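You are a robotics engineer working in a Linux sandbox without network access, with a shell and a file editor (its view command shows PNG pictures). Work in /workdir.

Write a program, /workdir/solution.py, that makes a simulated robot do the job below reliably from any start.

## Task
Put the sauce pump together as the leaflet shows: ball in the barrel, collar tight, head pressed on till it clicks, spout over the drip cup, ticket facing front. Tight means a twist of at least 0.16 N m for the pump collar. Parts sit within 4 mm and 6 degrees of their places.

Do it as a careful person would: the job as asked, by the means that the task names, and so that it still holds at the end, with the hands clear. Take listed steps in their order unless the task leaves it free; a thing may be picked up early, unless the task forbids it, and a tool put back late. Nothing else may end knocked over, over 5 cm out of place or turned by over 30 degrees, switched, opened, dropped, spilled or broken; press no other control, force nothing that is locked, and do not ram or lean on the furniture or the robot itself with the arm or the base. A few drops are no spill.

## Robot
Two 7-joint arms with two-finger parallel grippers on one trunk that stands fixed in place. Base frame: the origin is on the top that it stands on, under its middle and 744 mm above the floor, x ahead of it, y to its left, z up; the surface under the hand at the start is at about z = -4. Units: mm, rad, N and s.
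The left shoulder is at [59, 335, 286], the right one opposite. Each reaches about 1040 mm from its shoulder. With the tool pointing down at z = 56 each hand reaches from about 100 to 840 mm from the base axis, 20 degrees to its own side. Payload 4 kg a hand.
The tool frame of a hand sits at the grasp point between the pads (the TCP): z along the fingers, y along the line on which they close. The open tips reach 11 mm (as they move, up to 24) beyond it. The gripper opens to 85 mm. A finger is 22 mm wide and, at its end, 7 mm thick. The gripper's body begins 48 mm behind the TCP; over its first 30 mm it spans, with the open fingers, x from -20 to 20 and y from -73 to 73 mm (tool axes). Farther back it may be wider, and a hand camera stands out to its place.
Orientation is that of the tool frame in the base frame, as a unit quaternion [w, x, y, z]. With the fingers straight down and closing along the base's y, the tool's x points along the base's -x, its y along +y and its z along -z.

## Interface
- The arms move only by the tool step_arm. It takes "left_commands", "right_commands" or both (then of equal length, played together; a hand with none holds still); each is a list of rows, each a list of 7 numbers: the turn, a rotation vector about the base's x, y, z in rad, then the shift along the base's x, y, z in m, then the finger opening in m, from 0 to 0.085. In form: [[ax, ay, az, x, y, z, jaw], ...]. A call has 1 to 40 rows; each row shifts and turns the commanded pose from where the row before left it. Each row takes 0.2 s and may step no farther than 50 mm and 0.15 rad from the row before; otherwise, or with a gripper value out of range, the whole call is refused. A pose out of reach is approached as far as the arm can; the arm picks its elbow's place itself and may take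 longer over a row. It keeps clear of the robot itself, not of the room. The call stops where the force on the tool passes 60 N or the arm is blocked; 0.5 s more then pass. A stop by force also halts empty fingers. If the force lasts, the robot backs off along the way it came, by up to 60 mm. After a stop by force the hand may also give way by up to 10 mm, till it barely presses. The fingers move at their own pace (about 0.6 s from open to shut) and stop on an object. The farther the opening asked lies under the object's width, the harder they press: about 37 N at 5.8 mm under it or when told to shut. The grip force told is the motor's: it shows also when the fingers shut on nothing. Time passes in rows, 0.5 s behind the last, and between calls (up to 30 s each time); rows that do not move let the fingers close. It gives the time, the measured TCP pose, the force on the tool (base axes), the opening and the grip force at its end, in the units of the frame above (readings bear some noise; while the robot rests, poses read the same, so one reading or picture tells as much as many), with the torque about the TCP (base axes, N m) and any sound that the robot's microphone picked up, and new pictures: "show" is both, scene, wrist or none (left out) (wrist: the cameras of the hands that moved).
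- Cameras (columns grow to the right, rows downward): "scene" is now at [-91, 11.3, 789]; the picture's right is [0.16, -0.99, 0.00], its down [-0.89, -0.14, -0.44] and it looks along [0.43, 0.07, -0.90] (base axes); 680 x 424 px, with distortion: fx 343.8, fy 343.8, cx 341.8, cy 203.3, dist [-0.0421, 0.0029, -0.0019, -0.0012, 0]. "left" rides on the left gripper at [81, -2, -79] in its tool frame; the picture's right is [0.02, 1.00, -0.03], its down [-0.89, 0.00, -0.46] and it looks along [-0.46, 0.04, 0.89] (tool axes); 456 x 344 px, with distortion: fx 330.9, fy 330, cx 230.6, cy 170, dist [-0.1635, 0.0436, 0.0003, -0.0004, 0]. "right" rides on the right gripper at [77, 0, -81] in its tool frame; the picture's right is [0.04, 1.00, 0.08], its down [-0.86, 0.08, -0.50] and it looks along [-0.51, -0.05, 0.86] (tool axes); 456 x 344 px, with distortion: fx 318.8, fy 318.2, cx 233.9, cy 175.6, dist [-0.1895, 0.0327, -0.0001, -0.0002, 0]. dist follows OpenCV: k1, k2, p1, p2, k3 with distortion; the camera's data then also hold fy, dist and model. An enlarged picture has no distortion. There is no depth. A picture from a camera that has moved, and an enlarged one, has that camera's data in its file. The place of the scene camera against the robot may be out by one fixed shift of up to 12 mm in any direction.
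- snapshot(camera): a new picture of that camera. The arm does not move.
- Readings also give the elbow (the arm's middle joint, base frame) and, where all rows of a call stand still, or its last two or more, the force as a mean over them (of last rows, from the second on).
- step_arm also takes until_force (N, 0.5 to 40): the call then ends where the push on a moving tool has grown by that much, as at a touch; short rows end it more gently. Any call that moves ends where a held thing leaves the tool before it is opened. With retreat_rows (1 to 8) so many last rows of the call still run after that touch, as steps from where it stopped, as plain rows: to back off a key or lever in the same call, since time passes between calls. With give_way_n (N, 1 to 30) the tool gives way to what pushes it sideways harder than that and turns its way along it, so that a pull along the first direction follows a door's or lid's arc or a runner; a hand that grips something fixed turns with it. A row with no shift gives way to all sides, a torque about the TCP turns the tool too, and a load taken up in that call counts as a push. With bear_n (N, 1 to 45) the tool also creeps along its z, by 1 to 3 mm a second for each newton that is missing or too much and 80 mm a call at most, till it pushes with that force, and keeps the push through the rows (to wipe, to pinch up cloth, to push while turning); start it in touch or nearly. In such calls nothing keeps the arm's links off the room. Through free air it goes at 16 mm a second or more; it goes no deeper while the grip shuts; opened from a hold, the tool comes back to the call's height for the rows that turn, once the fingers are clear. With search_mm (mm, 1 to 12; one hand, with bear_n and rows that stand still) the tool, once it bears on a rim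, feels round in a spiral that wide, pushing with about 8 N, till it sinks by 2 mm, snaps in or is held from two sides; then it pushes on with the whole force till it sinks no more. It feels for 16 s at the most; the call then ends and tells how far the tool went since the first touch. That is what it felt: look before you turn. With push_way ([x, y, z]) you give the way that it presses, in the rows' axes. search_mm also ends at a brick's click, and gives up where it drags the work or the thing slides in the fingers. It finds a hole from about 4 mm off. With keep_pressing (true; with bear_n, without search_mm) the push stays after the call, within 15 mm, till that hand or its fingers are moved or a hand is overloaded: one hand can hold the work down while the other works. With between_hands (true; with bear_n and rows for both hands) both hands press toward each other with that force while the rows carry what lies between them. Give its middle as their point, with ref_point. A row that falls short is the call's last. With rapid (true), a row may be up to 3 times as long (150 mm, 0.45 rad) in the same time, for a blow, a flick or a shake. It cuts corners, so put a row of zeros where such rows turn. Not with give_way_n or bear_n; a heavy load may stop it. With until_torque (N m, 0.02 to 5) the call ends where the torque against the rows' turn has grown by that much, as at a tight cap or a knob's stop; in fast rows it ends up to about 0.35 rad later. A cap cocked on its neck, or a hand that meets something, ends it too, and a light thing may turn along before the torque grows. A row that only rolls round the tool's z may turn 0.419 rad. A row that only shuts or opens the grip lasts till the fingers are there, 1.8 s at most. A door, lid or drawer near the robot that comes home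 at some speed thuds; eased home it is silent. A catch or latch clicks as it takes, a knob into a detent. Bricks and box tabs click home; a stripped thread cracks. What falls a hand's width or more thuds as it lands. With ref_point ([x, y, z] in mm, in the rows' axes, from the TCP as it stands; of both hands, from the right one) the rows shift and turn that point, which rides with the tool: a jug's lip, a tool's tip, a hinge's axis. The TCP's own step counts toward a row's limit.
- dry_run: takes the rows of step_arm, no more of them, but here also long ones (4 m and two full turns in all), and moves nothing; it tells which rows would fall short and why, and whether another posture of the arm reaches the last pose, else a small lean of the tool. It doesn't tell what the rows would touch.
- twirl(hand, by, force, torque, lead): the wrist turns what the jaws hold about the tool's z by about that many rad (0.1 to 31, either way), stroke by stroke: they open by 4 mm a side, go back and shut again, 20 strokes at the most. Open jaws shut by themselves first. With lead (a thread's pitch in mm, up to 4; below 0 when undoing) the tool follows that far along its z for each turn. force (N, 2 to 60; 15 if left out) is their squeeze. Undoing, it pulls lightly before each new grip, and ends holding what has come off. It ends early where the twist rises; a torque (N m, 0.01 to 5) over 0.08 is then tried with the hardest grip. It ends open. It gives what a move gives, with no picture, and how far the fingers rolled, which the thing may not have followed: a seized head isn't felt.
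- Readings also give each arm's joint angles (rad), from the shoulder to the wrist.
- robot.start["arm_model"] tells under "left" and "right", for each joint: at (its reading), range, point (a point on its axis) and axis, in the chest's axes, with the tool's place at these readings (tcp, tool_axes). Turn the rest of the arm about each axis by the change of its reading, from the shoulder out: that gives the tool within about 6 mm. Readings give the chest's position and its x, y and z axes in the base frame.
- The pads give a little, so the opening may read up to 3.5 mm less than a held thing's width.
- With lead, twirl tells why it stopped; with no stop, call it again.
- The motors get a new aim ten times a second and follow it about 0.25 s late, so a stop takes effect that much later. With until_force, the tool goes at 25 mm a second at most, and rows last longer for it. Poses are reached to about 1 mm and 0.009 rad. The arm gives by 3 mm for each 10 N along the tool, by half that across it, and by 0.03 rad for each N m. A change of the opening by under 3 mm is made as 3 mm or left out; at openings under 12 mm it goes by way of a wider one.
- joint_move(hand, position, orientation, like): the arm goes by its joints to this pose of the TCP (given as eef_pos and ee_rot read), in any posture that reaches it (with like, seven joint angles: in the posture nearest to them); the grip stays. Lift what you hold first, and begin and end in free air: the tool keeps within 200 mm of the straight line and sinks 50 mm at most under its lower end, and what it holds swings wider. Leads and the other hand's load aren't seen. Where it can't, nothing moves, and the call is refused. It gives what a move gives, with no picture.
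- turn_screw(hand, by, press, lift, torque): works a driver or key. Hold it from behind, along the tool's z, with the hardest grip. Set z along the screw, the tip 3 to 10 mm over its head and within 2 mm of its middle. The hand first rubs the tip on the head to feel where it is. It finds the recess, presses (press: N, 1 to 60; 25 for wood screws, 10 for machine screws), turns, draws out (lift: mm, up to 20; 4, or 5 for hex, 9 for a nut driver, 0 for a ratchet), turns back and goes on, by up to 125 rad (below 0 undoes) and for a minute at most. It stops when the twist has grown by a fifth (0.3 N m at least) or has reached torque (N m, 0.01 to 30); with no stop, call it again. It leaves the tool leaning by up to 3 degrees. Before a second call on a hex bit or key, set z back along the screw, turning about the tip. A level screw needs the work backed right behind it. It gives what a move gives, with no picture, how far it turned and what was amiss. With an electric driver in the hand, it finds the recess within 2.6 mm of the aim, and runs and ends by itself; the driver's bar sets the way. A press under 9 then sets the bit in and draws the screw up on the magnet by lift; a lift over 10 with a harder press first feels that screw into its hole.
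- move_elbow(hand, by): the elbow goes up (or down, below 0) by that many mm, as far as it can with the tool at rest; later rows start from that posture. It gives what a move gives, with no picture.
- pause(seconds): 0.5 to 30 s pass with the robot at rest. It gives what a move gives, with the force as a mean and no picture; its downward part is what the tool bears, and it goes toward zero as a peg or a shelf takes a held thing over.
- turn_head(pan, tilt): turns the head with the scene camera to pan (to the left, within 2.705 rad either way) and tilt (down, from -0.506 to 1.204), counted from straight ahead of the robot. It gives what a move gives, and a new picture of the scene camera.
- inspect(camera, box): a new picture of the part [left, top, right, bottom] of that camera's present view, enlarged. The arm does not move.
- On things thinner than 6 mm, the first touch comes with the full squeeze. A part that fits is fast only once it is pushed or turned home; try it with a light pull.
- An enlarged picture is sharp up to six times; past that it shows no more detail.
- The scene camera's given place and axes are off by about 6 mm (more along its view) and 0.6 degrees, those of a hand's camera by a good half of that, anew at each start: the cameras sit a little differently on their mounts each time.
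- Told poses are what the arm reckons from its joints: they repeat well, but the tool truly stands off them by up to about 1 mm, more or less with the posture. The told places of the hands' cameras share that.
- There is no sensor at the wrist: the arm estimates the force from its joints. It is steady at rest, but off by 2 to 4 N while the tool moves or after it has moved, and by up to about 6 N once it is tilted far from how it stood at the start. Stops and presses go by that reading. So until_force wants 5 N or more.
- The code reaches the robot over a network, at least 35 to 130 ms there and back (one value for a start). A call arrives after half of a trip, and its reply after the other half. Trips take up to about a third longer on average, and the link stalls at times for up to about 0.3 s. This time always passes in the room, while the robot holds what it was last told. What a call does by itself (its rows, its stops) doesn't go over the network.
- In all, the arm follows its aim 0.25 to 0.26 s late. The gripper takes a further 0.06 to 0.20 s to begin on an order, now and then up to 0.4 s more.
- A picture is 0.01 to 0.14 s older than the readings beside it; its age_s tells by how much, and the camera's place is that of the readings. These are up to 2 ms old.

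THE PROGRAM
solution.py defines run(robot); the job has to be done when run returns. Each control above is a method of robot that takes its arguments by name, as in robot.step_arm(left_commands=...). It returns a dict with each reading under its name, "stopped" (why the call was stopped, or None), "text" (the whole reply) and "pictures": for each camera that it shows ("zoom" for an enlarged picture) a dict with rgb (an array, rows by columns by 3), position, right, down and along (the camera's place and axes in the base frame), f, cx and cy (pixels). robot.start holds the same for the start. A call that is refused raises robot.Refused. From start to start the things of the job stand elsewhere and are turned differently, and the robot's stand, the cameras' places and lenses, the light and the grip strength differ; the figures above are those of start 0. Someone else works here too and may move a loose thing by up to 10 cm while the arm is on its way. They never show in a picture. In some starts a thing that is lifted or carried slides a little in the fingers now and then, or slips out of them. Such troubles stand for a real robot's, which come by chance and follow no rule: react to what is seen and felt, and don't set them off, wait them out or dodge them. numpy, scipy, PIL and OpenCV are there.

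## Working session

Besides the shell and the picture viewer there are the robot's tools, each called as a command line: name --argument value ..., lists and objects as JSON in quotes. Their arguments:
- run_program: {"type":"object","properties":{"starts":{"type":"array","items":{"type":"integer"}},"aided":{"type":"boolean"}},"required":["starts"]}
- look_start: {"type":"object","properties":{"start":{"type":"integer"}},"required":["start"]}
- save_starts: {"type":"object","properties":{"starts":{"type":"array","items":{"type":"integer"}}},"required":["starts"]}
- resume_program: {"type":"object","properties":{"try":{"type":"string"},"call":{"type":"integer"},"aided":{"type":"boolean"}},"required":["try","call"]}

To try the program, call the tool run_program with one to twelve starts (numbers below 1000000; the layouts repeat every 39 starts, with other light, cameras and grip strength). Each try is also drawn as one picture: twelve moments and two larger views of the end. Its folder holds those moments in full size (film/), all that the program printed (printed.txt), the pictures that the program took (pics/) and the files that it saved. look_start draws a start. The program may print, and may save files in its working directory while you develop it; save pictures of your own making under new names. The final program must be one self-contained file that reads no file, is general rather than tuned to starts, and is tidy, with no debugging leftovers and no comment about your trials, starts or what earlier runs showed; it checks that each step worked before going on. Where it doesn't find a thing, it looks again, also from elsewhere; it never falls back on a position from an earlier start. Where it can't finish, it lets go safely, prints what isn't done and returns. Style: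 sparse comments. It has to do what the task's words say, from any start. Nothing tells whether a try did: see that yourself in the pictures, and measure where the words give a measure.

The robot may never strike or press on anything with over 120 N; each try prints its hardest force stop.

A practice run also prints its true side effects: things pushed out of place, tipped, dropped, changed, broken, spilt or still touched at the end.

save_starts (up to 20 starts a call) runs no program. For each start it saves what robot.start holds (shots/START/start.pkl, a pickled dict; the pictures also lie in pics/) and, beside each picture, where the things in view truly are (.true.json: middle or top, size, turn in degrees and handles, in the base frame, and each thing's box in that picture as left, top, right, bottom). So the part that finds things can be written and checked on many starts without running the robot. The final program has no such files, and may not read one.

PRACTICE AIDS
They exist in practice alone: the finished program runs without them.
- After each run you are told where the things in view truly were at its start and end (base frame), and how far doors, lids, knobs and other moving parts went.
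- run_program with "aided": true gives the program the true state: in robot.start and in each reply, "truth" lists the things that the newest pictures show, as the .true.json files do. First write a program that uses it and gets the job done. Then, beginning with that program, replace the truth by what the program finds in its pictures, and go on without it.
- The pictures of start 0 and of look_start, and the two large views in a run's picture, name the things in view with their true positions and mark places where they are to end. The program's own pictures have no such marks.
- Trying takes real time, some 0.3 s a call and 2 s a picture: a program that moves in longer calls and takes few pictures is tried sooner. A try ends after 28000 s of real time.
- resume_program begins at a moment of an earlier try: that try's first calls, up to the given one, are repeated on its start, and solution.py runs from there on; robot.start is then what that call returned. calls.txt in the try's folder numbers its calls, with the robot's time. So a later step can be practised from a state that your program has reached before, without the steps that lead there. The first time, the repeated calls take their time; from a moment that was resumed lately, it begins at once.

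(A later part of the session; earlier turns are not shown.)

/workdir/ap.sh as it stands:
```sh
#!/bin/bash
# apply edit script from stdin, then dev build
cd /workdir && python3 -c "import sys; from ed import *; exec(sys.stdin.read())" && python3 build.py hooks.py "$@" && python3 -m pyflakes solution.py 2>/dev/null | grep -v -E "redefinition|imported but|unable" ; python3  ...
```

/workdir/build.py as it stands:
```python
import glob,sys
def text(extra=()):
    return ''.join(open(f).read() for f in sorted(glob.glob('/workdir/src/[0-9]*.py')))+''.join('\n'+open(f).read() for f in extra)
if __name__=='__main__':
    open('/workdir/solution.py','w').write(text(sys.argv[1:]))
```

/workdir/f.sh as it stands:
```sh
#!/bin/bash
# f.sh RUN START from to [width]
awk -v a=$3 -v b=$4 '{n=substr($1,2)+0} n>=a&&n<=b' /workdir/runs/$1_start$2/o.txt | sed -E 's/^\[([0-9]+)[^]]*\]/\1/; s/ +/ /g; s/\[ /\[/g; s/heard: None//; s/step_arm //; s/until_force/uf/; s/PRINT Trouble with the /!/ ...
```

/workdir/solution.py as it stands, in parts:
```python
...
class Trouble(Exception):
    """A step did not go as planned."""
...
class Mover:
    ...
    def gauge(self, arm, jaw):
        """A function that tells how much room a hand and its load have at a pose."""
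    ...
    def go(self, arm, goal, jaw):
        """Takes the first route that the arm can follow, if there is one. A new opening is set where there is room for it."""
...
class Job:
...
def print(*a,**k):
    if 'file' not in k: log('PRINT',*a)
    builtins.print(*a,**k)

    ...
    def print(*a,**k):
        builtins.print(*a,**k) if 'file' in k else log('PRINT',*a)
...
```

View /workdir/v/a.png

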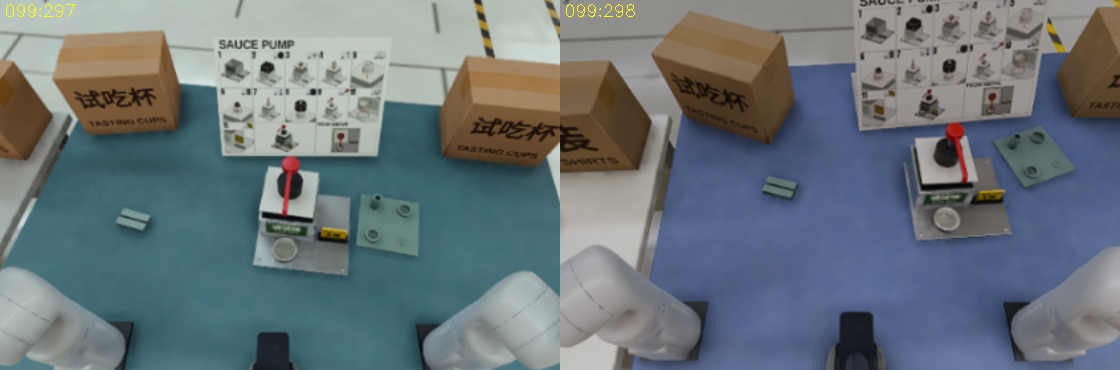

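```bash
cd /workdir; ./f.sh 099 298 380 955 135 | grep -v " lid \| slide " | uniq -c -f3 | sed -E 's/^ *1 //' | cut -c1-125 | head -130
```

```text
381 m54 head 0.84 s0.87/0.91@0.8 l0.65/0.78@0.3 r0.85/0.89@0.9 at [421.9 -589.7 10.2] tilt 1.1
383 right {'uf': 8.0} pos [455.0, -574.6, 30.1] F [-1.2, -1.5, -0.5] open 47.3 stop: 
387 right {} pos [482.0, -496.0, 273.3] F [-0.6, 0.7, -1.5] open 25.7 stop: stopped in row 10 (right hand): the held thing le
387 !head: it slipped out of the fingers.
392 m56 head 0.02 s0.00/0.10@1.0 l0.00/0.17@1.0 at [324.8 -183.1 203.3] tilt 0.9
394 m57 head 0.02 s0.00/0.10@1.0 l0.00/0.16@1.0 at [324.4 -180.2 203.8] tilt 1.0
414 m58 head 0.38 s0.41/0.52@0.5 l0.23/0.30@1.0 r0.59/0.66@1.0 at [184.1 -468.3 10.4] tilt 2.7
421 m59 head 0.58 s0.36/0.50@0.6 l0.82/0.89@0.9 r0.60/0.67@1.0 at [183.4 -466.5 10.7] tilt 2.6
424 m60 head 0.21 s0.40/0.44@0.6 l0.20/0.37@0.9 r0.18/0.39@1.0 at [161.6 -451.3 9.7] tilt 2.6
427 m61 head 0.20 s0.72/0.78@0.6 l0.19/0.36@0.9 r0.20/0.41@1.0 at [151.7 -426.4 8.5] tilt 4.7
430 m62 head 0.81 s0.80/0.83@0.7 l0.90/0.92@0.9 r0.79/0.82@1.0 at [183.4 -464.7 10.2] tilt 176.9
433 m63 head 0.30 s0.77/0.80@0.7 l0.29/0.54@0.9 r0.25/0.50@1.0 at [165.4 -453.6 10.3] tilt 177.2
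433 miss head 303.2 -210.7 178.5
435 plan head 0.5r NONE
435 plan head 0.1r left cost 70.8 grip 8.7 tilt 46 roll -0.7
441 m64 head 0.79 l0.80/0.86@0.9 r0.78/0.81@1.0 at [184.1 -463.7 10.6] tilt 177.0
443 left {'uf': 8.0} pos [196.8, -417.1, 22.6] F [0.6, -1.3, -0.7] open 47.3 stop: 
445 plan head 0.1r right cost 8.2 grip 5.9 tilt 36 roll -1.3
449 left {'uf': 6.0} pos [354.2, 11.6, 102.3] F [-1.0, -2.8, 3.3] open 32.9 TOUCH 
454 m65 head -0.00 s-0.00/-0.00@1.0 l-0.00/-0.02@1.0 r0.00/0.11@1.0 at [334. 11.9 55.9] tilt 77.4
461 m66 head 0.00 s0.00/0.00@0.7 l0.00/0.01@0.8 r0.00/0.12@1.0 at [334.1 11.6 56. ] tilt 77.2
479 m67 head 0.31 s0.32/0.39@1.0 l0.30/0.38@1.0 r0.19/0.25@0.2 at [355.2 -69.9 5.4] tilt 6.7
482 m68 head 0.29 s0.37/0.46@1.0 l0.27/0.35@1.0 r-0.03/-0.08@0.2 at [355.3 -70.4 11.2] tilt 177.4
487 m69 head 0.30 s0.60/0.64@0.5 l0.29/0.37@1.0 r0.31/0.36@0.9 at [354.7 -70.4 13. ] tilt 173.2
490 m70 head 0.24 s0.38/0.45@0.5 l0.16/0.28@1.0 r0.34/0.45@1.0 at [354. -63.1 16.2] tilt 90.7
493 m71 head 0.46 s0.65/0.69@0.5 l0.36/0.53@1.0 r0.60/0.65@0.9 at [352.3 -72.3 12.8] tilt 91.9
496 settle s1 79cpu 3
499 m72 head 0.68 s0.69/0.73@0.5 l0.67/0.71@1.0 r0.68/0.73@0.9 at [352.8 -72.3 12.5] tilt 94.5
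502 miss head 104.9 -196.2 100.7
504 plan head 1.3r NONE
504 plan head 0.9r right cost 92.7 grip 68.5 tilt 46 roll 1.3
509 m74 head 0.65 l0.67/0.70@1.0 r0.64/0.68@0.9 at [351.7 -72.1 13.3] tilt 93.0
511 right {'uf': 8.0} pos [355.1, -67.7, 23.2] F [-0.8, -1.2, 1.5] open 22.8 stop: 
      7 513 plan head 0.0r NONE
517 right {'uf': 6.0} pos [493.1, 70.5, 37.5] F [-0.3, -1.6, 3.6] open 9.6 stop: 
522 m75 head 0.01 s0.04/0.05@0.3 l0.00/0.02@1.0 r0.01/0.02@0.9 at [500.4 81.7 26.8] tilt 38.2
529 m76 head 0.02 s0.05/0.12@1.0 l0.01/0.03@1.0 r0.01/0.06@1.0 at [501.1 85.6 27.1] tilt 38.2
547 m77 head 0.35 s0.61/0.65@1.0 l0.17/0.28@0.7 r0.41/0.49@0.7 at [514. 104.9 10.1] tilt 1.9
552 m78 head 0.28 s0.55/0.61@1.0 l0.19/0.29@0.9 r0.40/0.48@0.8 at [514.1 105.1 10.7] tilt 3.3
555 m79 head 0.29 s0.31/0.39@1.0 l0.31/0.38@0.8 r0.24/0.29@0.7 at [516.8 108.1 10.2] tilt 178.6
560 m80 head 0.30 s0.30/0.39@1.0 l0.35/0.41@0.8 r0.25/0.30@0.7 at [516.2 108.4 10.5] tilt 177.1
563 m81 head 0.20 s0.31/0.39@1.0 l0.13/0.22@0.8 r0.34/0.37@0.8 at [511.3 104.9 14.6] tilt 178.2
566 m82 head 0.33 s0.31/0.49@1.0 l0.31/0.43@0.9 r0.57/0.75@0.7 at [519.4 112.5 13.2] tilt 87.2
571 m83 head 0.33 s0.29/0.49@1.0 l0.32/0.44@0.9 r0.56/0.75@0.7 at [519.4 112.9 13.4] tilt 86.8
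574 m84 head 0.55 s0.47/0.57@1.0 l0.65/0.70@1.0 r0.61/0.71@0.8 at [511.7 106.5 11.9] tilt 91.9
577 settle s2 60cpu 3
580 m85 head 0.71 s0.75/0.79@1.0 l0.69/0.74@0.9 r0.74/0.78@0.8 at [511.1 106.5 13.6] tilt 92.4
582 miss head 316.5 -194.9 107.6
584 plan head 0.6r NONE
584 plan head 0.1r left cost 34.1 grip 1.4 tilt 0 roll -2.0
590 m87 head 0.77 s0.74/0.83@0.5 l0.77/0.80@1.0 r0.75/0.79@0.8 at [511. 106.8 13.6] tilt 92.4
592 left {'uf': 6.0} pos [465.6, 138.7, 19.9] F [-0.8, -0.4, -1.3] open 22.3 TOUCH 
593 left {'uf': 8.0} pos [465.6, 140.0, 21.0] F [0.3, 0.2, -3.5] open 22.3 stop: 
     13 595 plan head 0.0r NONE
598 left {'uf': 6.0} pos [277.0, 285.5, 34.1] F [-3.6, 0.7, 0.0] open 8.9 stop: 
603 m88 head 0.03 s0.00/0.00@0.8 l0.04/0.21@1.0 r0.00/0.01@0.4 at [331.8 296.9 35.2] tilt 37.0
610 m89 head 0.00 s0.00/0.00@1.0 l-0.00/-0.00@1.0 r0.05/0.18@1.0 at [328.1 304.1 41.6] tilt 38.0
628 m90 head 0.39 s0.35/0.42@1.0 l0.57/0.61@1.0 r0.31/0.36@1.0 at [326. 376.1 4.7] tilt 7.9
631 m91 head 0.26 s0.26/0.34@1.0 l0.26/0.32@1.0 r0.22/0.33@1.0 at [326.9 375.3 10.5] tilt 179.3
634 m92 head 0.44 s0.66/0.70@1.0 l0.39/0.54@1.0 r0.42/0.58@1.0 at [324.6 375.5 13.8] tilt 93.1
639 m93 head 0.59 s0.61/0.70@1.0 l0.67/0.74@0.9 r0.48/0.64@1.0 at [323.1 376.1 14.5] tilt 93.4
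642 m94 head 0.36 s0.36/0.45@1.0 l0.32/0.49@0.9 r0.42/0.55@1.0 at [325.1 365.4 14. ] tilt 86.6
645 settle s3 60cpu 3
648 m95 head 0.72 s0.72/0.77@1.0 l0.71/0.74@0.9 r0.71/0.79@1.0 at [323.5 376.3 13.7] tilt 94.8
650 miss head 547.0 -195.3 95.5
652 plan head 0.4r NONE
652 plan head 0.0r right cost 5.1 grip 3.7 tilt 24 roll 0.5
661 m97 head 0.70 s0.61/0.74@0.2 l0.77/0.79@1.0 r0.67/0.69@0.9 at [323.3 376.6 13.4] tilt 93.5
663 right {'uf': 8.0} pos [269.5, 372.1, 24.5] F [-1.1, -1.0, -1.7] open 22.8 stop: 
665 plan head 0.2r left cost 6.3 grip 3.2 tilt 30 roll -0.6
668 right {'uf': 6.0} pos [346.2, 65.6, 35.1] F [-2.7, 0.1, -2.4] open 8.9 stop: 
673 m98 head 0.01 s0.00/0.03@1.0 l0.00/0.05@1.0 r0.00/0.03@0.9 at [332.7 13. 41.7] tilt 15.2
680 m99 head 0.00 s0.00/0.03@0.9 l0.00/0.07@1.0 r-0.00/-0.01@1.0 at [334.5 11.1 40.9] tilt 15.1
698 m100 head 0.30 s0.31/0.43@1.0 l0.36/0.44@1.0 r0.23/0.32@0.9 at [307.7 19.6 10.8] tilt 0.9
703 m101 head 0.32 s0.39/0.50@0.9 l0.36/0.48@1.0 r0.24/0.30@0.9 at [307.5 20.2 6.9] tilt 6.0
706 m102 head 0.28 s0.39/0.45@1.0 l0.28/0.34@0.9 r0.22/0.28@0.9 at [305.4 19. 11.1] tilt 178.0
709 m103 head 0.29 s0.43/0.49@1.0 l0.30/0.36@0.9 r0.21/0.29@0.9 at [305.1 19.8 11.5] tilt 176.4
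712 m104 head 0.49 s0.67/0.74@0.9 l0.61/0.71@0.9 r0.31/0.39@0.9 at [306.2 20.1 14.5] tilt 93.0
715 m105 head 0.32 s0.38/0.46@1.0 l0.33/0.45@0.9 r0.26/0.36@1.0 at [296.3 17.5 15. ] tilt 87.3
718 settle s4 62cpu 3
721 m106 head 0.64 s0.73/0.76@0.9 l0.73/0.76@0.9 r0.54/0.58@0.9 at [306.6 20.9 13.6] tilt 93.7
724 miss head 170.9 -194.3 110.3
727 plan head 0.6r NONE
727 plan head 0.0r left cost 4.1 grip 3.6 tilt 24 roll 1.6
732 m108 head 0.59 l0.66/0.70@0.9 r0.54/0.59@0.9 at [306.6 21.5 13.7] tilt 93.6
734 left {'uf': 8.0} pos [291.5, 73.1, 24.9] F [-2.9, 1.2, -3.4] open 22.3 stop: 
736 plan head 0.0r left cost 2.7 grip 1.3 tilt 18 roll 0.3
739 left {'uf': 6.0} pos [191.8, 242.9, 35.0] F [-0.5, 0.5, 0.3] open 8.9 stop: 
744 m109 head 0.01 s0.00/0.00@1.0 l0.02/0.16@1.0 r-0.00/-0.00@1.0 at [214.2 193.6 38.2] tilt 14.8
753 m110 head 0.01 s0.00/0.02@0.6 l0.02/0.12@1.0 r0.00/0.01@1.0 at [216.9 194. 34.6] tilt 14.9
771 m111 head 0.36 s0.75/0.79@1.0 l0.34/0.47@1.0 r0.21/0.29@1.0 at [184.7 160.9 2.3] tilt 8.8
774 m112 head 0.74 s0.84/0.87@1.0 l0.71/0.77@1.0 r0.74/0.79@0.9 at [183. 161.2 12. ] tilt 176.4
777 miss head 355.4 -209.9 179.4
779 plan head 0.8r NONE
779 plan head 0.1r left cost 70.9 grip 8.8 tilt 46 roll 0.1
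781 JOINT left [-0.668, 0.344, -1.012, 1.248, 0.293, 1.7, -0.789]
782 JOINT left [-0.379, 0.244, -0.517, 1.258, 0.117, 1.667, -0.62]
783 JOINT left [-0.012, 0.208, -0.01, 1.271, -0.002, 1.662, -0.504]
790 m114 head 0.74 s0.80/0.83@0.8 l0.74/0.80@1.0 r0.72/0.77@1.0 at [183. 159.9 11. ] tilt 176.4
792 left {'uf': 8.0} pos [224.4, 133.7, 23.6] F [-3.8, -1.7, 1.6] open 46.3 stop: 
794 plan head 0.1r right cost 8.4 grip 5.9 tilt 36 roll 1.1
797 left {'uf': 6.0} pos [413.6, 49.8, 103.0] F [1.0, 0.4, -0.8] open 32.9 TOUCH 
802 m115 head 0.01 s0.01/0.13@1.0 l0.00/0.03@1.0 r0.00/0.06@0.6 at [413.1 31.4 55.9] tilt 75.9
809 m116 head 0.01 s0.00/0.05@1.0 l0.00/0.15@0.8 r0.00/0.09@0.6 at [408.5 27. 55.8] tilt 75.6
827 m117 head 0.21 s0.54/0.59@1.0 l0.10/0.17@1.0 r0.22/0.24@0.5 at [408.8 69.9 9.7] tilt 6.1
830 m118 head 0.16 s0.37/0.49@1.0 l0.12/0.21@1.0 r0.00/0.00@0.5 at [412.1 68.9 10. ] tilt 179.5
833 m119 head 0.58 s0.72/0.77@1.0 l0.49/0.58@0.9 r0.70/0.74@0.6 at [413.8 69.3 15.3] tilt 93.3
836 m120 head 0.32 s0.39/0.50@1.0 l0.26/0.38@0.9 r0.53/0.62@0.6 at [423.6 70.5 13.8] tilt 86.8
839 settle s5 52cpu 3
842 m121 head 0.33 s0.47/0.51@0.9 l0.27/0.37@1.0 r0.45/0.47@0.5 at [417.3 72.6 6.1] tilt 24.8
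845 miss head 296.7 -193.4 130.8
847 plan head 0.6r NONE
847 plan head 0.0r left cost 6.3 grip 5.3 tilt 24 roll 0.8
853 m123 head 0.69 s0.73/0.78@1.0 l0.67/0.72@1.0 r0.70/0.73@0.6 at [415.3 68.7 14. ] tilt 93.1
853 plan head 0.7r NONE
853 plan head 0.0r left cost 3.7 grip 3.6 tilt 24 roll 0.8
859 m124 head 0.69 s0.76/0.79@1.0 l0.67/0.73@1.0 r0.71/0.73@0.6 at [415.1 68.8 13.4] tilt 92.7
861 left {'uf': 6.0} pos [425.2, 15.8, 22.3] F [0.6, -1.0, 0.3] open 22.8 TOUCH 
862 left {'uf': 8.0} pos [426.3, 16.1, 23.4] F [-0.2, -0.9, -2.3] open 22.8 stop: 
864 plan head 0.0r left cost 1.3 grip 0.4 tilt 14 roll 0.6
867 left {'uf': 6.0} pos [177.8, 61.7, 19.0] F [-0.9, -0.9, 1.5] open 8.9 stop: 
872 m125 head 0.39 s0.38/0.48@1.0 l0.40/0.51@1.0 r0.36/0.42@1.0 at [204.9 8.2 9.9] tilt 15.1
874 miss head 213.9 -185.7 35.2
876 plan head 0.0r left cost 1.7 grip 0.4 tilt 15 roll 0.8
882 m127 head 0.80 s0.88/0.90@0.8 l0.85/0.90@1.0 r0.74/0.80@1.0 at [201.7 5.9 8.8] tilt 2.9
882 plan head 0.0r left cost 1.0 grip 0.4 tilt 3 roll 0.7
887 m128 head 0.80 s0.89/0.90@0.8 l0.84/0.89@1.0 r0.74/0.79@1.0 at [202.3 5.5 10.4] tilt 1.5
889 left {'uf': 8.0} pos [239.6, -7.5, 27.5] F [-0.8, -1.3, -2.7] open 46.8 stop: 
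896 m129 head 0.70 s0.76/0.77@0.8 l0.65/0.67@0.8 r0.72/0.73@0.7 at [327.8 -180.2 213.5] tilt 1.8
900 m130 head 0.71 s0.75/0.77@0.8 l0.68/0.69@0.8 r0.72/0.73@0.7 at [329.3 -180.2 215.4] tilt 0.3
```

```bash
cd /workdir && ./ap.sh <<'EOF'
sub('55','''            return
        if not (self.go(arm, goal, jaw) or''','''            return
        if self.gauge(arm, jaw)(goal) < -5:
            raise Trouble(f"there is no room for the {arm.side} hand")
        if not (self.go(arm, goal, jaw) or''')
sub('80','for _ in range(14):','for _ in range(20):')
EOF
python3 lint.py; ls drop.json resume.txt stop.txt 2>&1; python3 build.py; rm -rf src_100; cp -r src src_100; wc -l solution.py; python3 -c "import solution; print('ok')"; grep -nE "open\(|pickle|imwrite|imread|log\(|truth|/workdir|import os|import sys" solution.py; sed -n 1,30p solution.py; grep -n "#" solution.py | cut -c1-150; md5sum solution.py
```

```text
ARITY 2065 set()
ARITY 2511 ', '.join((part for part in PARTS if part not in job.done))
UNDEF top self
unused []
stored only set()
self attrs unknown {'catch', 'SURE', 'CLEAR', 'WAYS', 'ROOM', 'parent', 'part', 'LIKELY', 'ALOFT', 'place'}
lines 2512 longest 127
ls: cannot access 'drop.json': No such file or directory
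ls: cannot access 'resume.txt': No such file or directory
ls: cannot access 'stop.txt': No such file or directory
2512 solution.py
ok
619:    red, green, blue = (np.log(cv2.GaussianBlur(plane + np.float32(8), (0, 0), 0.8)) for plane in cv2.split(image))
1613:            shade = np.log(light[seen] + 0.05)
"""Assembles the sauce pump with two arms.

Parts are found by fitting solid models to enlarged camera pictures, moved along
collision-checked paths, and measured again in the hand and in their seats.
Lengths are in mm, angles in rad, poses are 4 x 4 matrices in the base frame.
"""
import itertools
from collections import namedtuple
from contextlib import suppress
from copy import copy
from functools import cached_property, lru_cache
from operator import itemgetter

import cv2
import numpy as np
from scipy.optimize import minimize
from scipy.spatial.transform import Rotation

PI = np.pi
EX, EY, EZ = np.eye(3)
HERE = np.eye(4)
DOWN = np.diag([1.0, -1.0, -1.0])
first = itemgetter(0)


# ---------------------------------------------------------------- geometry

def norm(v):
    return np.sqrt(np.sum(np.square(v), axis=-1))

26:# ---------------------------------------------------------------- geometry
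391:# ---------------------------------------------------------------- models, at nominal size
451:# How a thing is found: a paint that shows in a spot of some radius round an anchor point, the search span and
452:# step, its turn symmetry (0 is round) and the turns from upright into the other ways that it can lie.
527:# ---------------------------------------------------------------- pictures and model fitting
901:# ---------------------------------------------------------------- what stands on the table
1104:# ---------------------------------------------------------------- the robot
1359:# ---------------------------------------------------------------- travel
1557:# ---------------------------------------------------------------- looking
1715:        if body.name == "cup":  # its empty ring on the stand looks much like it
1894:# ---------------------------------------------------------------- choosing a hand and a grip
1896:# Where a part is held: the point between the pads, the closing direction, the width there,
1897:# how far along the part the fingertips go, a cost for holds that are meant for tight places, and the range of the hand's lean.
2011:# ---------------------------------------------------------------- the job
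2013:# The leaflet's steps: the part, the thing that takes it and its place there; the heights over that place
2014:# at which it is lined up and from which on it is caught there; and the push in N that it is set in with.
2032:Home = namedtuple("Home", "at tool")  # the poses of a part and of the tool when it was picked up
7ca16d33bf81c2fa7ea39f86d3337c64  solution.py
```

run_program --starts '[27,28,29,30,31,32]'

```text
start 27: the program ran to its end; ended at 718 s after 554 calls; force stops 0; side effects: none; picture: runs/100_start27/film.png
truly, at the start (base frame, mm): square sauce pot middle [495.0, 169.0, 45.0], turned -156.0 degrees; sauce pot lid middle [300.0, 393.0, 8.0], turned 145.0 degrees; pump barrel middle [225.0, -99.0, 65.0], turned -89.0 degrees; valve ball middle [165.0, -85.0, 6.0], turned 28.0 degrees; pump spring middle [197.0, 209.0, 11.0], turned -6.0 degrees; pump plunger middle [375.0, 116.0, 33.0], turned -73.0 degrees; drip cup middle [89.0, 35.0, 6.0], turned 35.0 degrees; oyster sauce ticket middle [522.0, 359.0, 21.0], turned 48.0 degrees; pump collar middle [173.0, 134.0, 9.0], turned -175.0 degrees; pump head middle [75.0, -165.0, 7.0], turned -137.0 degrees; leaflet middle [467.0, -137.0, 129.0], turned -144.0 degrees; ticket rest middle [522.0, 359.0, 1.0], turned -132.0 degrees; draining board middle [191.0, -86.0, 16.0], turned -136.0 degrees
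truly, at the end (base frame, mm): square sauce pot middle [383.0, 97.0, 51.0], turned -140.0 degrees; sauce pot lid middle [383.0, 96.0, 111.0], turned 129.0 degrees; pump plunger middle [384.0, 95.0, 156.0], turned -82.0 degrees; drip cup middle [318.0, 167.0, 12.0], turned 122.0 degrees; oyster sauce ticket middle [274.0, 64.0, 23.0], turned -138.0 degrees; pump collar middle [383.0, 96.0, 130.0], turned 11.0 degrees; pump head middle [356.0, 126.0, 196.0], turned -138.0 degrees; tasting cups carton middle [216.0, -447.0, 93.0], turned -139.0 degrees

start 28: the program ran to its end; ended at 594 s after 486 calls; force stops 0; side effects: none; picture: runs/100_start28/film.png
truly, at the start (base frame, mm): square sauce pot middle [428.0, 330.0, 40.0], turned -45.0 degrees; sauce pot lid middle [221.0, 221.0, 5.0], turned -44.0 degrees; pump barrel middle [417.0, -213.0, 59.0], turned -175.0 degrees; valve ball middle [349.0, -278.0, 3.0], turned 6.0 degrees; pump spring middle [154.0, 31.0, 7.0], turned -124.0 degrees; pump plunger middle [442.0, -127.0, 23.0], turned -93.0 degrees; drip cup middle [182.0, -308.0, 3.0], turned -67.0 degrees; oyster sauce ticket middle [215.0, 403.0, 18.0], turned 102.0 degrees; pump collar middle [204.0, -146.0, 6.0], turned -26.0 degrees; pump head middle [389.0, -353.0, 4.0], turned -103.0 degrees; leaflet middle [569.0, -4.0, 115.0], turned -91.0 degrees; tasting cups carton middle [663.0, -414.0, 95.0], turned -89.0 degrees; draining board middle [385.0, -228.0, 12.0], turned -84.0 degrees
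truly, at the end (base frame, mm): square sauce pot middle [348.0, 37.0, 46.0], turned -91.0 degrees; sauce pot lid middle [349.0, 37.0, 104.0], turned -1.0 degrees; pump plunger middle [348.0, 37.0, 147.0], turned -97.0 degrees; drip cup middle [255.0, 35.0, 9.0], turned 84.0 degrees; oyster sauce ticket middle [303.0, -63.0, 20.0], turned -89.0 degrees; pump collar middle [349.0, 37.0, 122.0], turned -65.0 degrees; pump head middle [308.0, 36.0, 184.0], turned -89.0 degrees; ticket rest middle [215.0, 403.0, -2.0], turned -78.0 degrees; child shirts carton middle [499.0, 851.0, 97.0], turned -91.0 degrees

start 29: the program ran to its end; ended at 617 s after 541 calls; force stops 0; side effects: none; picture: runs/100_start29/film.png
truly, at the start (base frame, mm): square sauce pot middle [368.0, 57.0, 43.0], turned 2.0 degrees; sauce pot lid middle [77.0, 144.0, 7.0], turned 39.0 degrees; pump barrel middle [489.0, -250.0, 62.0], turned 78.0 degrees; valve ball middle [422.0, -332.0, 5.0], turned 107.0 degrees; pump spring middle [526.0, -470.0, 10.0], turned 10.0 degrees; pump plunger middle [500.0, -115.0, 26.0], turned 35.0 degrees; drip cup middle [219.0, -305.0, 6.0], turned -93.0 degrees; oyster sauce ticket middle [345.0, 247.0, 20.0], turned 109.0 degrees; pump collar middle [186.0, -407.0, 8.0], turned 2.0 degrees; pump head middle [355.0, -456.0, 6.0], turned -93.0 degrees; leaflet middle [653.0, -23.0, 134.0], turned -81.0 degrees; tasting cups carton middle [716.0, -509.0, 86.0], turned -87.0 degrees; draining board middle [478.0, -286.0, 15.0], turned -79.0 degrees
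truly, at the end (base frame, mm): square sauce pot middle [389.0, -85.0, 49.0], turned 4.0 degrees; sauce pot lid middle [388.0, -85.0, 107.0], turned 3.0 degrees; pump barrel middle [388.0, -84.0, 73.0], turned 82.0 degrees; valve ball middle [388.0, -84.0, 75.0], turned 108.0 degrees; pump plunger middle [388.0, -84.0, 151.0], turned 30.0 degrees; drip cup middle [297.0, -95.0, 11.0], turned 63.0 degrees; oyster sauce ticket middle [353.0, -188.0, 22.0], turned -83.0 degrees; pump collar middle [388.0, -85.0, 125.0], turned 148.0 degrees; pump head middle [348.0, -88.0, 187.0], turned -85.0 degrees; child shirts carton middle [462.0, 740.0, 94.0], turned -85.0 degrees

start 30: the program ran to its end; ended at 274 s after 246 calls; force stops 0; side effects: none; picture: runs/100_start30/film.png
truly, at the start (base frame, mm): square sauce pot middle [382.0, 449.0, 42.0], turned -175.0 degrees; sauce pot lid middle [111.0, 490.0, 6.0], turned -80.0 degrees; pump barrel middle [379.0, 7.0, 61.0], turned 2.0 degrees; valve ball middle [330.0, -73.0, 4.0], turned -91.0 degrees; pump spring middle [161.0, -8.0, 9.0], turned 120.0 degrees; pump plunger middle [166.0, 83.0, 25.0], turned 29.0 degrees; drip cup middle [226.0, -139.0, 4.0], turned -78.0 degrees; oyster sauce ticket middle [335.0, 567.0, 19.0], turned 89.0 degrees; pump collar middle [243.0, -22.0, 7.0], turned -101.0 degrees; pump head middle [347.0, -218.0, 5.0], turned 125.0 degrees; leaflet middle [583.0, 115.0, 129.0], turned -95.0 degrees; draining board middle [369.0, -40.0, 13.0], turned -91.0 degrees; tasting cups carton middle [657.0, -272.0, 92.0], turned -95.0 degrees
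truly, at the end (base frame, mm): square sauce pot middle [359.0, 216.0, 47.0], turned 92.0 degrees; sauce pot lid middle [111.0, 490.0, 6.0], turned -80.0 degrees; pump barrel middle [379.0, 7.0, 61.0], turned 2.0 degrees; valve ball middle [330.0, -73.0, 4.0], turned -91.0 degrees; pump spring middle [161.0, -8.0, 9.0], turned 120.0 degrees; pump plunger middle [166.0, 83.0, 25.0], turned 29.0 degrees; drip cup middle [226.0, -139.0, 4.0], turned -78.0 degrees; oyster sauce ticket middle [335.0, 567.0, 19.0], turned 89.0 degrees; pump collar middle [243.0, -22.0, 7.0], turned -101.0 degrees; pump head middle [347.0, -218.0, 5.0], turned 125.0 degrees; ticket rest middle [335.0, 567.0, -1.0], turned -91.0 degrees
Trouble with the pot: it slipped out of the fingers.
Trouble with the lid: no hand can get at the lid.
Trouble with the lid: no hand can get at the lid.
Trouble with the lid: no hand can get at the lid.
Trouble with the lid: no hand can get at the lid.
Stopped: the lid could not be put in its place. Not done: lid, barrel, ball, spring, plunger, collar, head, cup, ticket.

start 31: the program ran to its end; ended at 831 s after 714 calls; force stops 0; side effects: none; picture: runs/100_start31/film.png
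truly, at the start (base frame, mm): square sauce pot middle [485.0, 314.0, 49.0], turned -99.0 degrees; sauce pot lid middle [329.0, 214.0, 13.0], turned -55.0 degrees; pump barrel middle [411.0, -239.0, 69.0], turned -59.0 degrees; valve ball middle [368.0, -251.0, 11.0], turned 49.0 degrees; pump spring middle [303.0, -50.0, 21.0], turned 58.0 degrees; pump plunger middle [275.0, -150.0, 22.0], turned 10.0 degrees; drip cup middle [172.0, -130.0, 11.0], turned -108.0 degrees; oyster sauce ticket middle [383.0, 347.0, 26.0], turned 56.0 degrees; pump collar middle [265.0, -200.0, 14.0], turned -91.0 degrees; pump head middle [328.0, -404.0, 12.0], turned -97.0 degrees; draining board middle [391.0, -253.0, 20.0], turned -94.0 degrees; tasting cups carton middle [570.0, -474.0, 91.0], turned -57.0 degrees; leaflet middle [662.0, 47.0, 136.0], turned -95.0 degrees; ticket rest middle [383.0, 347.0, 6.0], turned -124.0 degrees
truly, at the end (base frame, mm): square sauce pot middle [387.0, 14.0, 55.0], turned -99.0 degrees; sauce pot lid middle [388.0, 15.0, 114.0], turned -100.0 degrees; pump spring middle [388.0, 14.0, 108.0], turned 61.0 degrees; pump plunger middle [388.0, 14.0, 159.0], turned 113.0 degrees; drip cup middle [293.0, 25.0, 17.0], turned 36.0 degrees; oyster sauce ticket middle [327.0, -80.0, 28.0], turned -97.0 degrees; pump collar middle [388.0, 15.0, 133.0], turned 90.0 degrees; pump head middle [347.0, 20.0, 198.0], turned -97.0 degrees; tasting cups carton middle [570.0, -474.0, 91.0], turned -57.0 degrees
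Trouble with the pot: it slipped out of the fingers.

start 32: the program ran to its end; ended at 619 s after 515 calls; force stops 0; side effects: none; picture: runs/100_start32/film.png
truly, at the start (base frame, mm): square sauce pot middle [423.0, 171.0, 42.0], turned -175.0 degrees; sauce pot lid middle [156.0, 222.0, 6.0], turned -98.0 degrees; pump barrel middle [444.0, -242.0, 61.0], turned 106.0 degrees; valve ball middle [342.0, -215.0, 4.0], turned 111.0 degrees; pump spring middle [279.0, -436.0, 9.0], turned -85.0 degrees; pump plunger middle [335.0, -17.0, 31.0], turned 94.0 degrees; drip cup middle [145.0, -230.0, 5.0], turned -98.0 degrees; oyster sauce ticket middle [405.0, 351.0, 14.0], turned 42.0 degrees; pump collar middle [125.0, -114.0, 7.0], turned -158.0 degrees; pump head middle [254.0, -349.0, 5.0], turned -90.0 degrees; tasting cups carton middle [605.0, -487.0, 97.0], turned -102.0 degrees; leaflet middle [627.0, -56.0, 135.0], turned -91.0 degrees; draining board middle [377.0, -229.0, 14.0], turned -133.0 degrees
truly, at the end (base frame, mm): square sauce pot middle [366.0, 7.0, 48.0], turned 176.0 degrees; sauce pot lid middle [366.0, 7.0, 106.0], turned -96.0 degrees; pump barrel middle [365.0, 7.0, 72.0], turned 104.0 degrees; valve ball middle [366.0, 7.0, 74.0], turned 102.0 degrees; pump plunger middle [365.0, 7.0, 150.0], turned 91.0 degrees; drip cup middle [273.0, 9.0, 10.0], turned 21.0 degrees; oyster sauce ticket middle [315.0, -91.0, 21.0], turned -91.0 degrees; pump collar middle [366.0, 7.0, 124.0], turned -123.0 degrees; pump head middle [324.0, 8.0, 187.0], turned -92.0 degrees
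```

View /workdir/runs/100_start30/film.png

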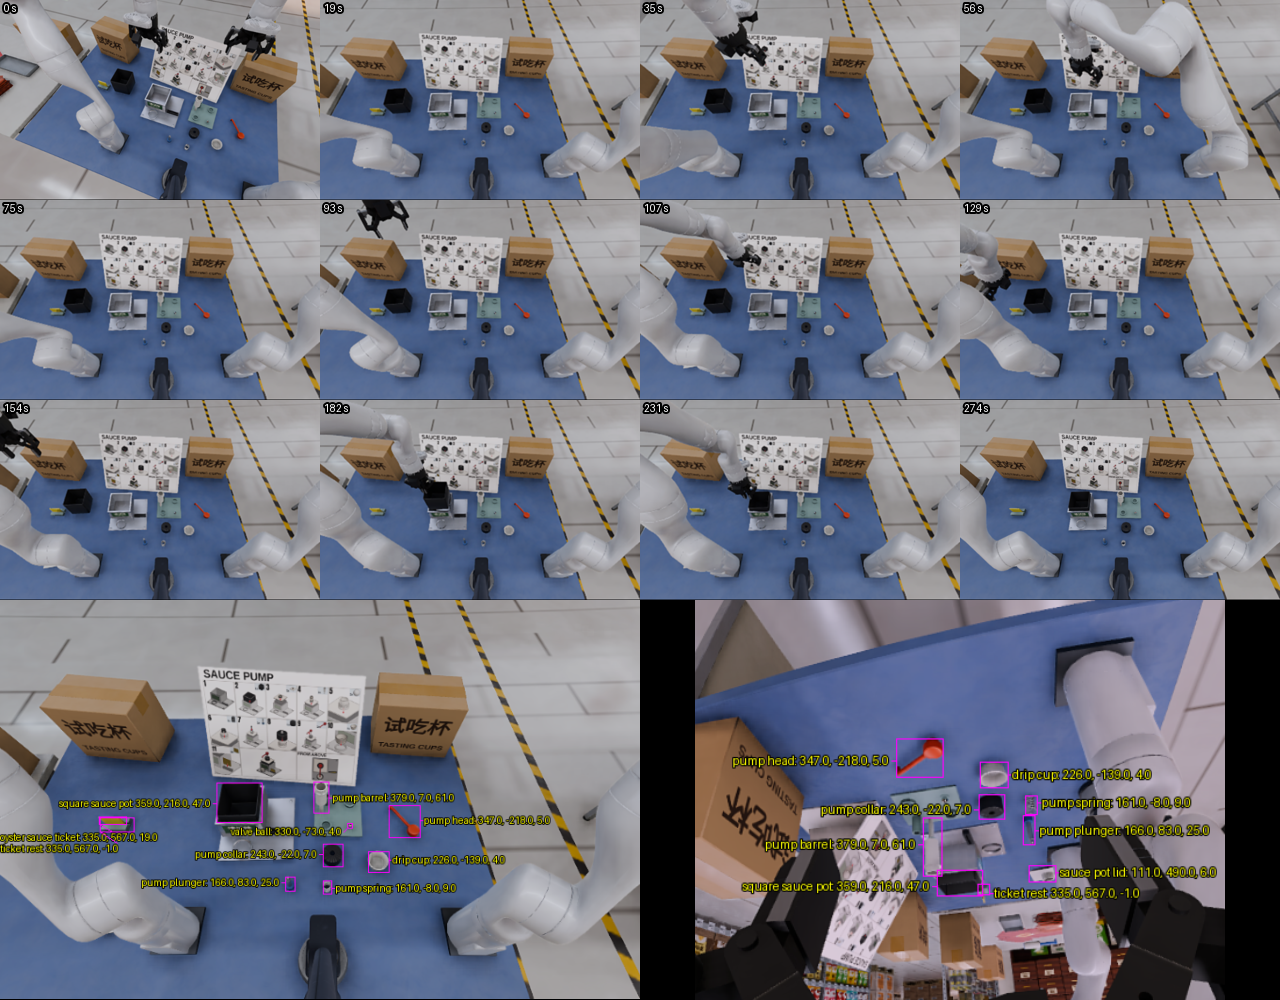

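```bash
cd /workdir; python3 build.py hooks.py; echo "barrel" > stop.txt
```

```text
(no output)
```

run_program --starts '[30,69,108,147]'

```text
start 30: the program ran to its end; ended at 217 s after 207 calls; force stops 0; side effects: none; picture: runs/101_start30/film.png
truly, at the start (base frame, mm): square sauce pot middle [382.0, 449.0, 42.0], turned -175.0 degrees; sauce pot lid middle [111.0, 490.0, 6.0], turned -80.0 degrees; pump barrel middle [379.0, 7.0, 61.0], turned 2.0 degrees; valve ball middle [330.0, -73.0, 4.0], turned -91.0 degrees; pump spring middle [161.0, -8.0, 9.0], turned 120.0 degrees; pump plunger middle [166.0, 83.0, 25.0], turned 29.0 degrees; drip cup middle [226.0, -139.0, 4.0], turned -78.0 degrees; oyster sauce ticket middle [335.0, 567.0, 19.0], turned 89.0 degrees; pump collar middle [243.0, -22.0, 7.0], turned -101.0 degrees; pump head middle [347.0, -218.0, 5.0], turned 125.0 degrees; leaflet middle [583.0, 115.0, 129.0], turned -95.0 degrees; draining board middle [369.0, -40.0, 13.0], turned -91.0 degrees; tasting cups carton middle [657.0, -272.0, 92.0], turned -95.0 degrees
truly, at the end (base frame, mm): square sauce pot middle [359.0, 216.0, 47.0], turned -179.0 degrees; sauce pot lid middle [358.0, 216.0, 106.0], turned -90.0 degrees; pump barrel middle [379.0, 7.0, 61.0], turned 2.0 degrees; valve ball middle [330.0, -73.0, 4.0], turned -91.0 degrees; pump spring middle [161.0, -8.0, 9.0], turned 120.0 degrees; pump plunger middle [166.0, 83.0, 25.0], turned 29.0 degrees; drip cup middle [226.0, -139.0, 4.0], turned -78.0 degrees; oyster sauce ticket middle [335.0, 567.0, 19.0], turned 89.0 degrees; pump collar middle [243.0, -22.0, 7.0], turned -101.0 degrees; pump head middle [347.0, -218.0, 5.0],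 turned 125.0 degrees; ticket rest middle [335.0, 567.0, -1.0], turned -91.0 degrees
Stopped: STOP. Not done: barrel, ball, spring, plunger, collar, head, cup, ticket.

start 69: the program ran to its end; ended at 335 s after 309 calls; force stops 0; side effects: none; picture: runs/101_start69/film.png
truly, at the start (base frame, mm): square sauce pot middle [382.0, 449.0, 42.0], turned -175.0 degrees; sauce pot lid middle [111.0, 490.0, 6.0], turned -80.0 degrees; pump barrel middle [379.0, 7.0, 61.0], turned 2.0 degrees; valve ball middle [330.0, -73.0, 4.0], turned -91.0 degrees; pump spring middle [161.0, -8.0, 9.0], turned 120.0 degrees; pump plunger middle [166.0, 83.0, 25.0], turned 29.0 degrees; drip cup middle [226.0, -139.0, 4.0], turned -78.0 degrees; oyster sauce ticket middle [335.0, 567.0, 19.0], turned 89.0 degrees; pump collar middle [243.0, -22.0, 7.0], turned -101.0 degrees; pump head middle [347.0, -218.0, 5.0], turned 125.0 degrees; tasting cups carton middle [657.0, -272.0, 92.0], turned -95.0 degrees; leaflet middle [583.0, 115.0, 129.0], turned -95.0 degrees; draining board middle [369.0, -40.0, 13.0], turned -91.0 degrees; ticket rest middle [335.0, 567.0, -1.0], turned -91.0 degrees; tasting cups carton middle [638.0, 624.0, 92.0], turned -96.0 degrees
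truly, at the end (base frame, mm): square sauce pot middle [358.0, 217.0, 47.0], turned 92.0 degrees; sauce pot lid middle [111.0, 490.0, 6.0], turned -80.0 degrees; pump barrel middle [379.0, 7.0, 61.0], turned 2.0 degrees; valve ball middle [330.0, -73.0, 4.0], turned -91.0 degrees; pump spring middle [161.0, -8.0, 9.0], turned 120.0 degrees; pump plunger middle [166.0, 83.0, 25.0], turned 29.0 degrees; drip cup middle [226.0, -139.0, 4.0], turned -78.0 degrees; oyster sauce ticket middle [335.0, 567.0, 19.0], turned 89.0 degrees; pump collar middle [243.0, -22.0, 7.0], turned -101.0 degrees; pump head middle [347.0, -218.0, 5.0], turned 125.0 degrees; ticket rest middle [335.0, 567.0, -1.0], turned -91.0 degrees
Trouble with the pot: it slipped out of the fingers.
Trouble with the lid: no hand can get at the lid.
Trouble with the lid: no hand can get at the lid.
Trouble with the lid: no hand can get at the lid.
Trouble with the lid: no hand can get at the lid.
Stopped: the lid could not be put in its place. Not done: lid, barrel, ball, spring, plunger, collar, head, cup, ticket.

start 108: the program ran to its end; ended at 256 s after 225 calls; force stops 0; side effects: none; picture: runs/101_start108/film.png
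truly, at the start (base frame, mm): square sauce pot middle [382.0, 449.0, 42.0], turned -175.0 degrees; sauce pot lid middle [112.0, 490.0, 6.0], turned -80.0 degrees; pump barrel middle [379.0, 7.0, 61.0], turned 1.0 degrees; valve ball middle [330.0, -73.0, 4.0], turned -91.0 degrees; pump spring middle [161.0, -8.0, 9.0], turned 120.0 degrees; pump plunger middle [166.0, 83.0, 25.0], turned 29.0 degrees; drip cup middle [226.0, -139.0, 4.0], turned -78.0 degrees; oyster sauce ticket middle [335.0, 567.0, 19.0], turned 89.0 degrees; pump collar middle [243.0, -23.0, 7.0], turned -101.0 degrees; pump head middle [347.0, -218.0, 5.0], turned 125.0 degrees; draining board middle [369.0, -40.0, 13.0], turned -91.0 degrees; leaflet middle [583.0, 114.0, 129.0], turned -95.0 degrees; tasting cups carton middle [657.0, -272.0, 92.0], turned -95.0 degrees; ticket rest middle [335.0, 567.0, -1.0], turned -91.0 degrees
truly, at the end (base frame, mm): square sauce pot middle [359.0, 217.0, 47.0], turned 92.0 degrees; sauce pot lid middle [112.0, 490.0, 6.0], turned -80.0 degrees; pump barrel middle [379.0, 7.0, 61.0], turned 1.0 degrees; pump spring middle [161.0, -8.0, 9.0], turned 120.0 degrees; pump plunger middle [166.0, 83.0, 25.0], turned 29.0 degrees; drip cup middle [226.0, -139.0, 4.0], turned -78.0 degrees; oyster sauce ticket middle [335.0, 567.0, 19.0], turned 89.0 degrees; pump collar middle [243.0, -23.0, 7.0], turned -101.0 degrees; pump head middle [347.0, -218.0, 5.0], turned 125.0 degrees; ticket rest middle [335.0, 567.0, -1.0], turned -91.0 degrees
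Trouble with the lid: no hand can get at the lid.
Trouble with the lid: no hand can get at the lid.
Trouble with the lid: no hand can get at the lid.
Trouble with the lid: the fingers did not get hold of the lid.
Trouble with the lid: no hand can get at the lid.
Stopped: the lid could not be put in its place. Not done: lid, barrel, ball, spring, plunger, collar, head, cup, ticket.

start 147: the program ran to its end; ended at 298 s after 229 calls; force stops 0; side effects: none; picture: runs/101_start147/film.png
truly, at the start (base frame, mm): square sauce pot middle [382.0, 449.0, 42.0], turned -175.0 degrees; pump barrel middle [379.0, 7.0, 61.0], turned 1.0 degrees; pump spring middle [161.0, -8.0, 9.0], turned 120.0 degrees; pump plunger middle [166.0, 83.0, 25.0], turned 29.0 degrees; drip cup middle [226.0, -139.0, 4.0], turned -78.0 degrees; oyster sauce ticket middle [335.0, 567.0, 19.0], turned 89.0 degrees; pump collar middle [243.0, -23.0, 7.0], turned -101.0 degrees; pump head middle [347.0, -218.0, 5.0], turned 125.0 degrees; draining board middle [369.0, -40.0, 13.0], turned -91.0 degrees; leaflet middle [583.0, 114.0, 129.0], turned -95.0 degrees; tasting cups carton middle [657.0, -272.0, 92.0], turned -95.0 degrees; ticket rest middle [335.0, 567.0, -1.0], turned -91.0 degrees; tasting cups carton middle [638.0, 624.0, 92.0], turned -96.0 degrees
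truly, at the end (base frame, mm): square sauce pot middle [359.0, 217.0, 47.0], turned -178.0 degrees; sauce pot lid middle [112.0, 490.0, 6.0], turned -80.0 degrees; pump barrel middle [379.0, 7.0, 61.0], turned 1.0 degrees; pump spring middle [161.0, -8.0, 9.0], turned 120.0 degrees; pump plunger middle [166.0, 83.0, 25.0], turned 29.0 degrees; drip cup middle [226.0, -139.0, 4.0], turned -78.0 degrees; oyster sauce ticket middle [335.0, 567.0, 19.0], turned 89.0 degrees; pump collar middle [243.0, -23.0, 7.0], turned -101.0 degrees; pump head middle [347.0, -218.0, 5.0], turned 125.0 degrees; ticket rest middle [335.0, 567.0, -1.0], turned -91.0 degrees
Trouble with the lid: the fingers did not get hold of the lid.
Trouble with the lid: no hand can get at the lid.
Trouble with the lid: no hand can get at the lid.
Trouble with the lid: no hand can get at the lid.
Trouble with the lid: no hand can get at the lid.
Stopped: the lid could not be put in its place. Not done: lid, barrel, ball, spring, plunger, collar, head, cup, ticket.
```

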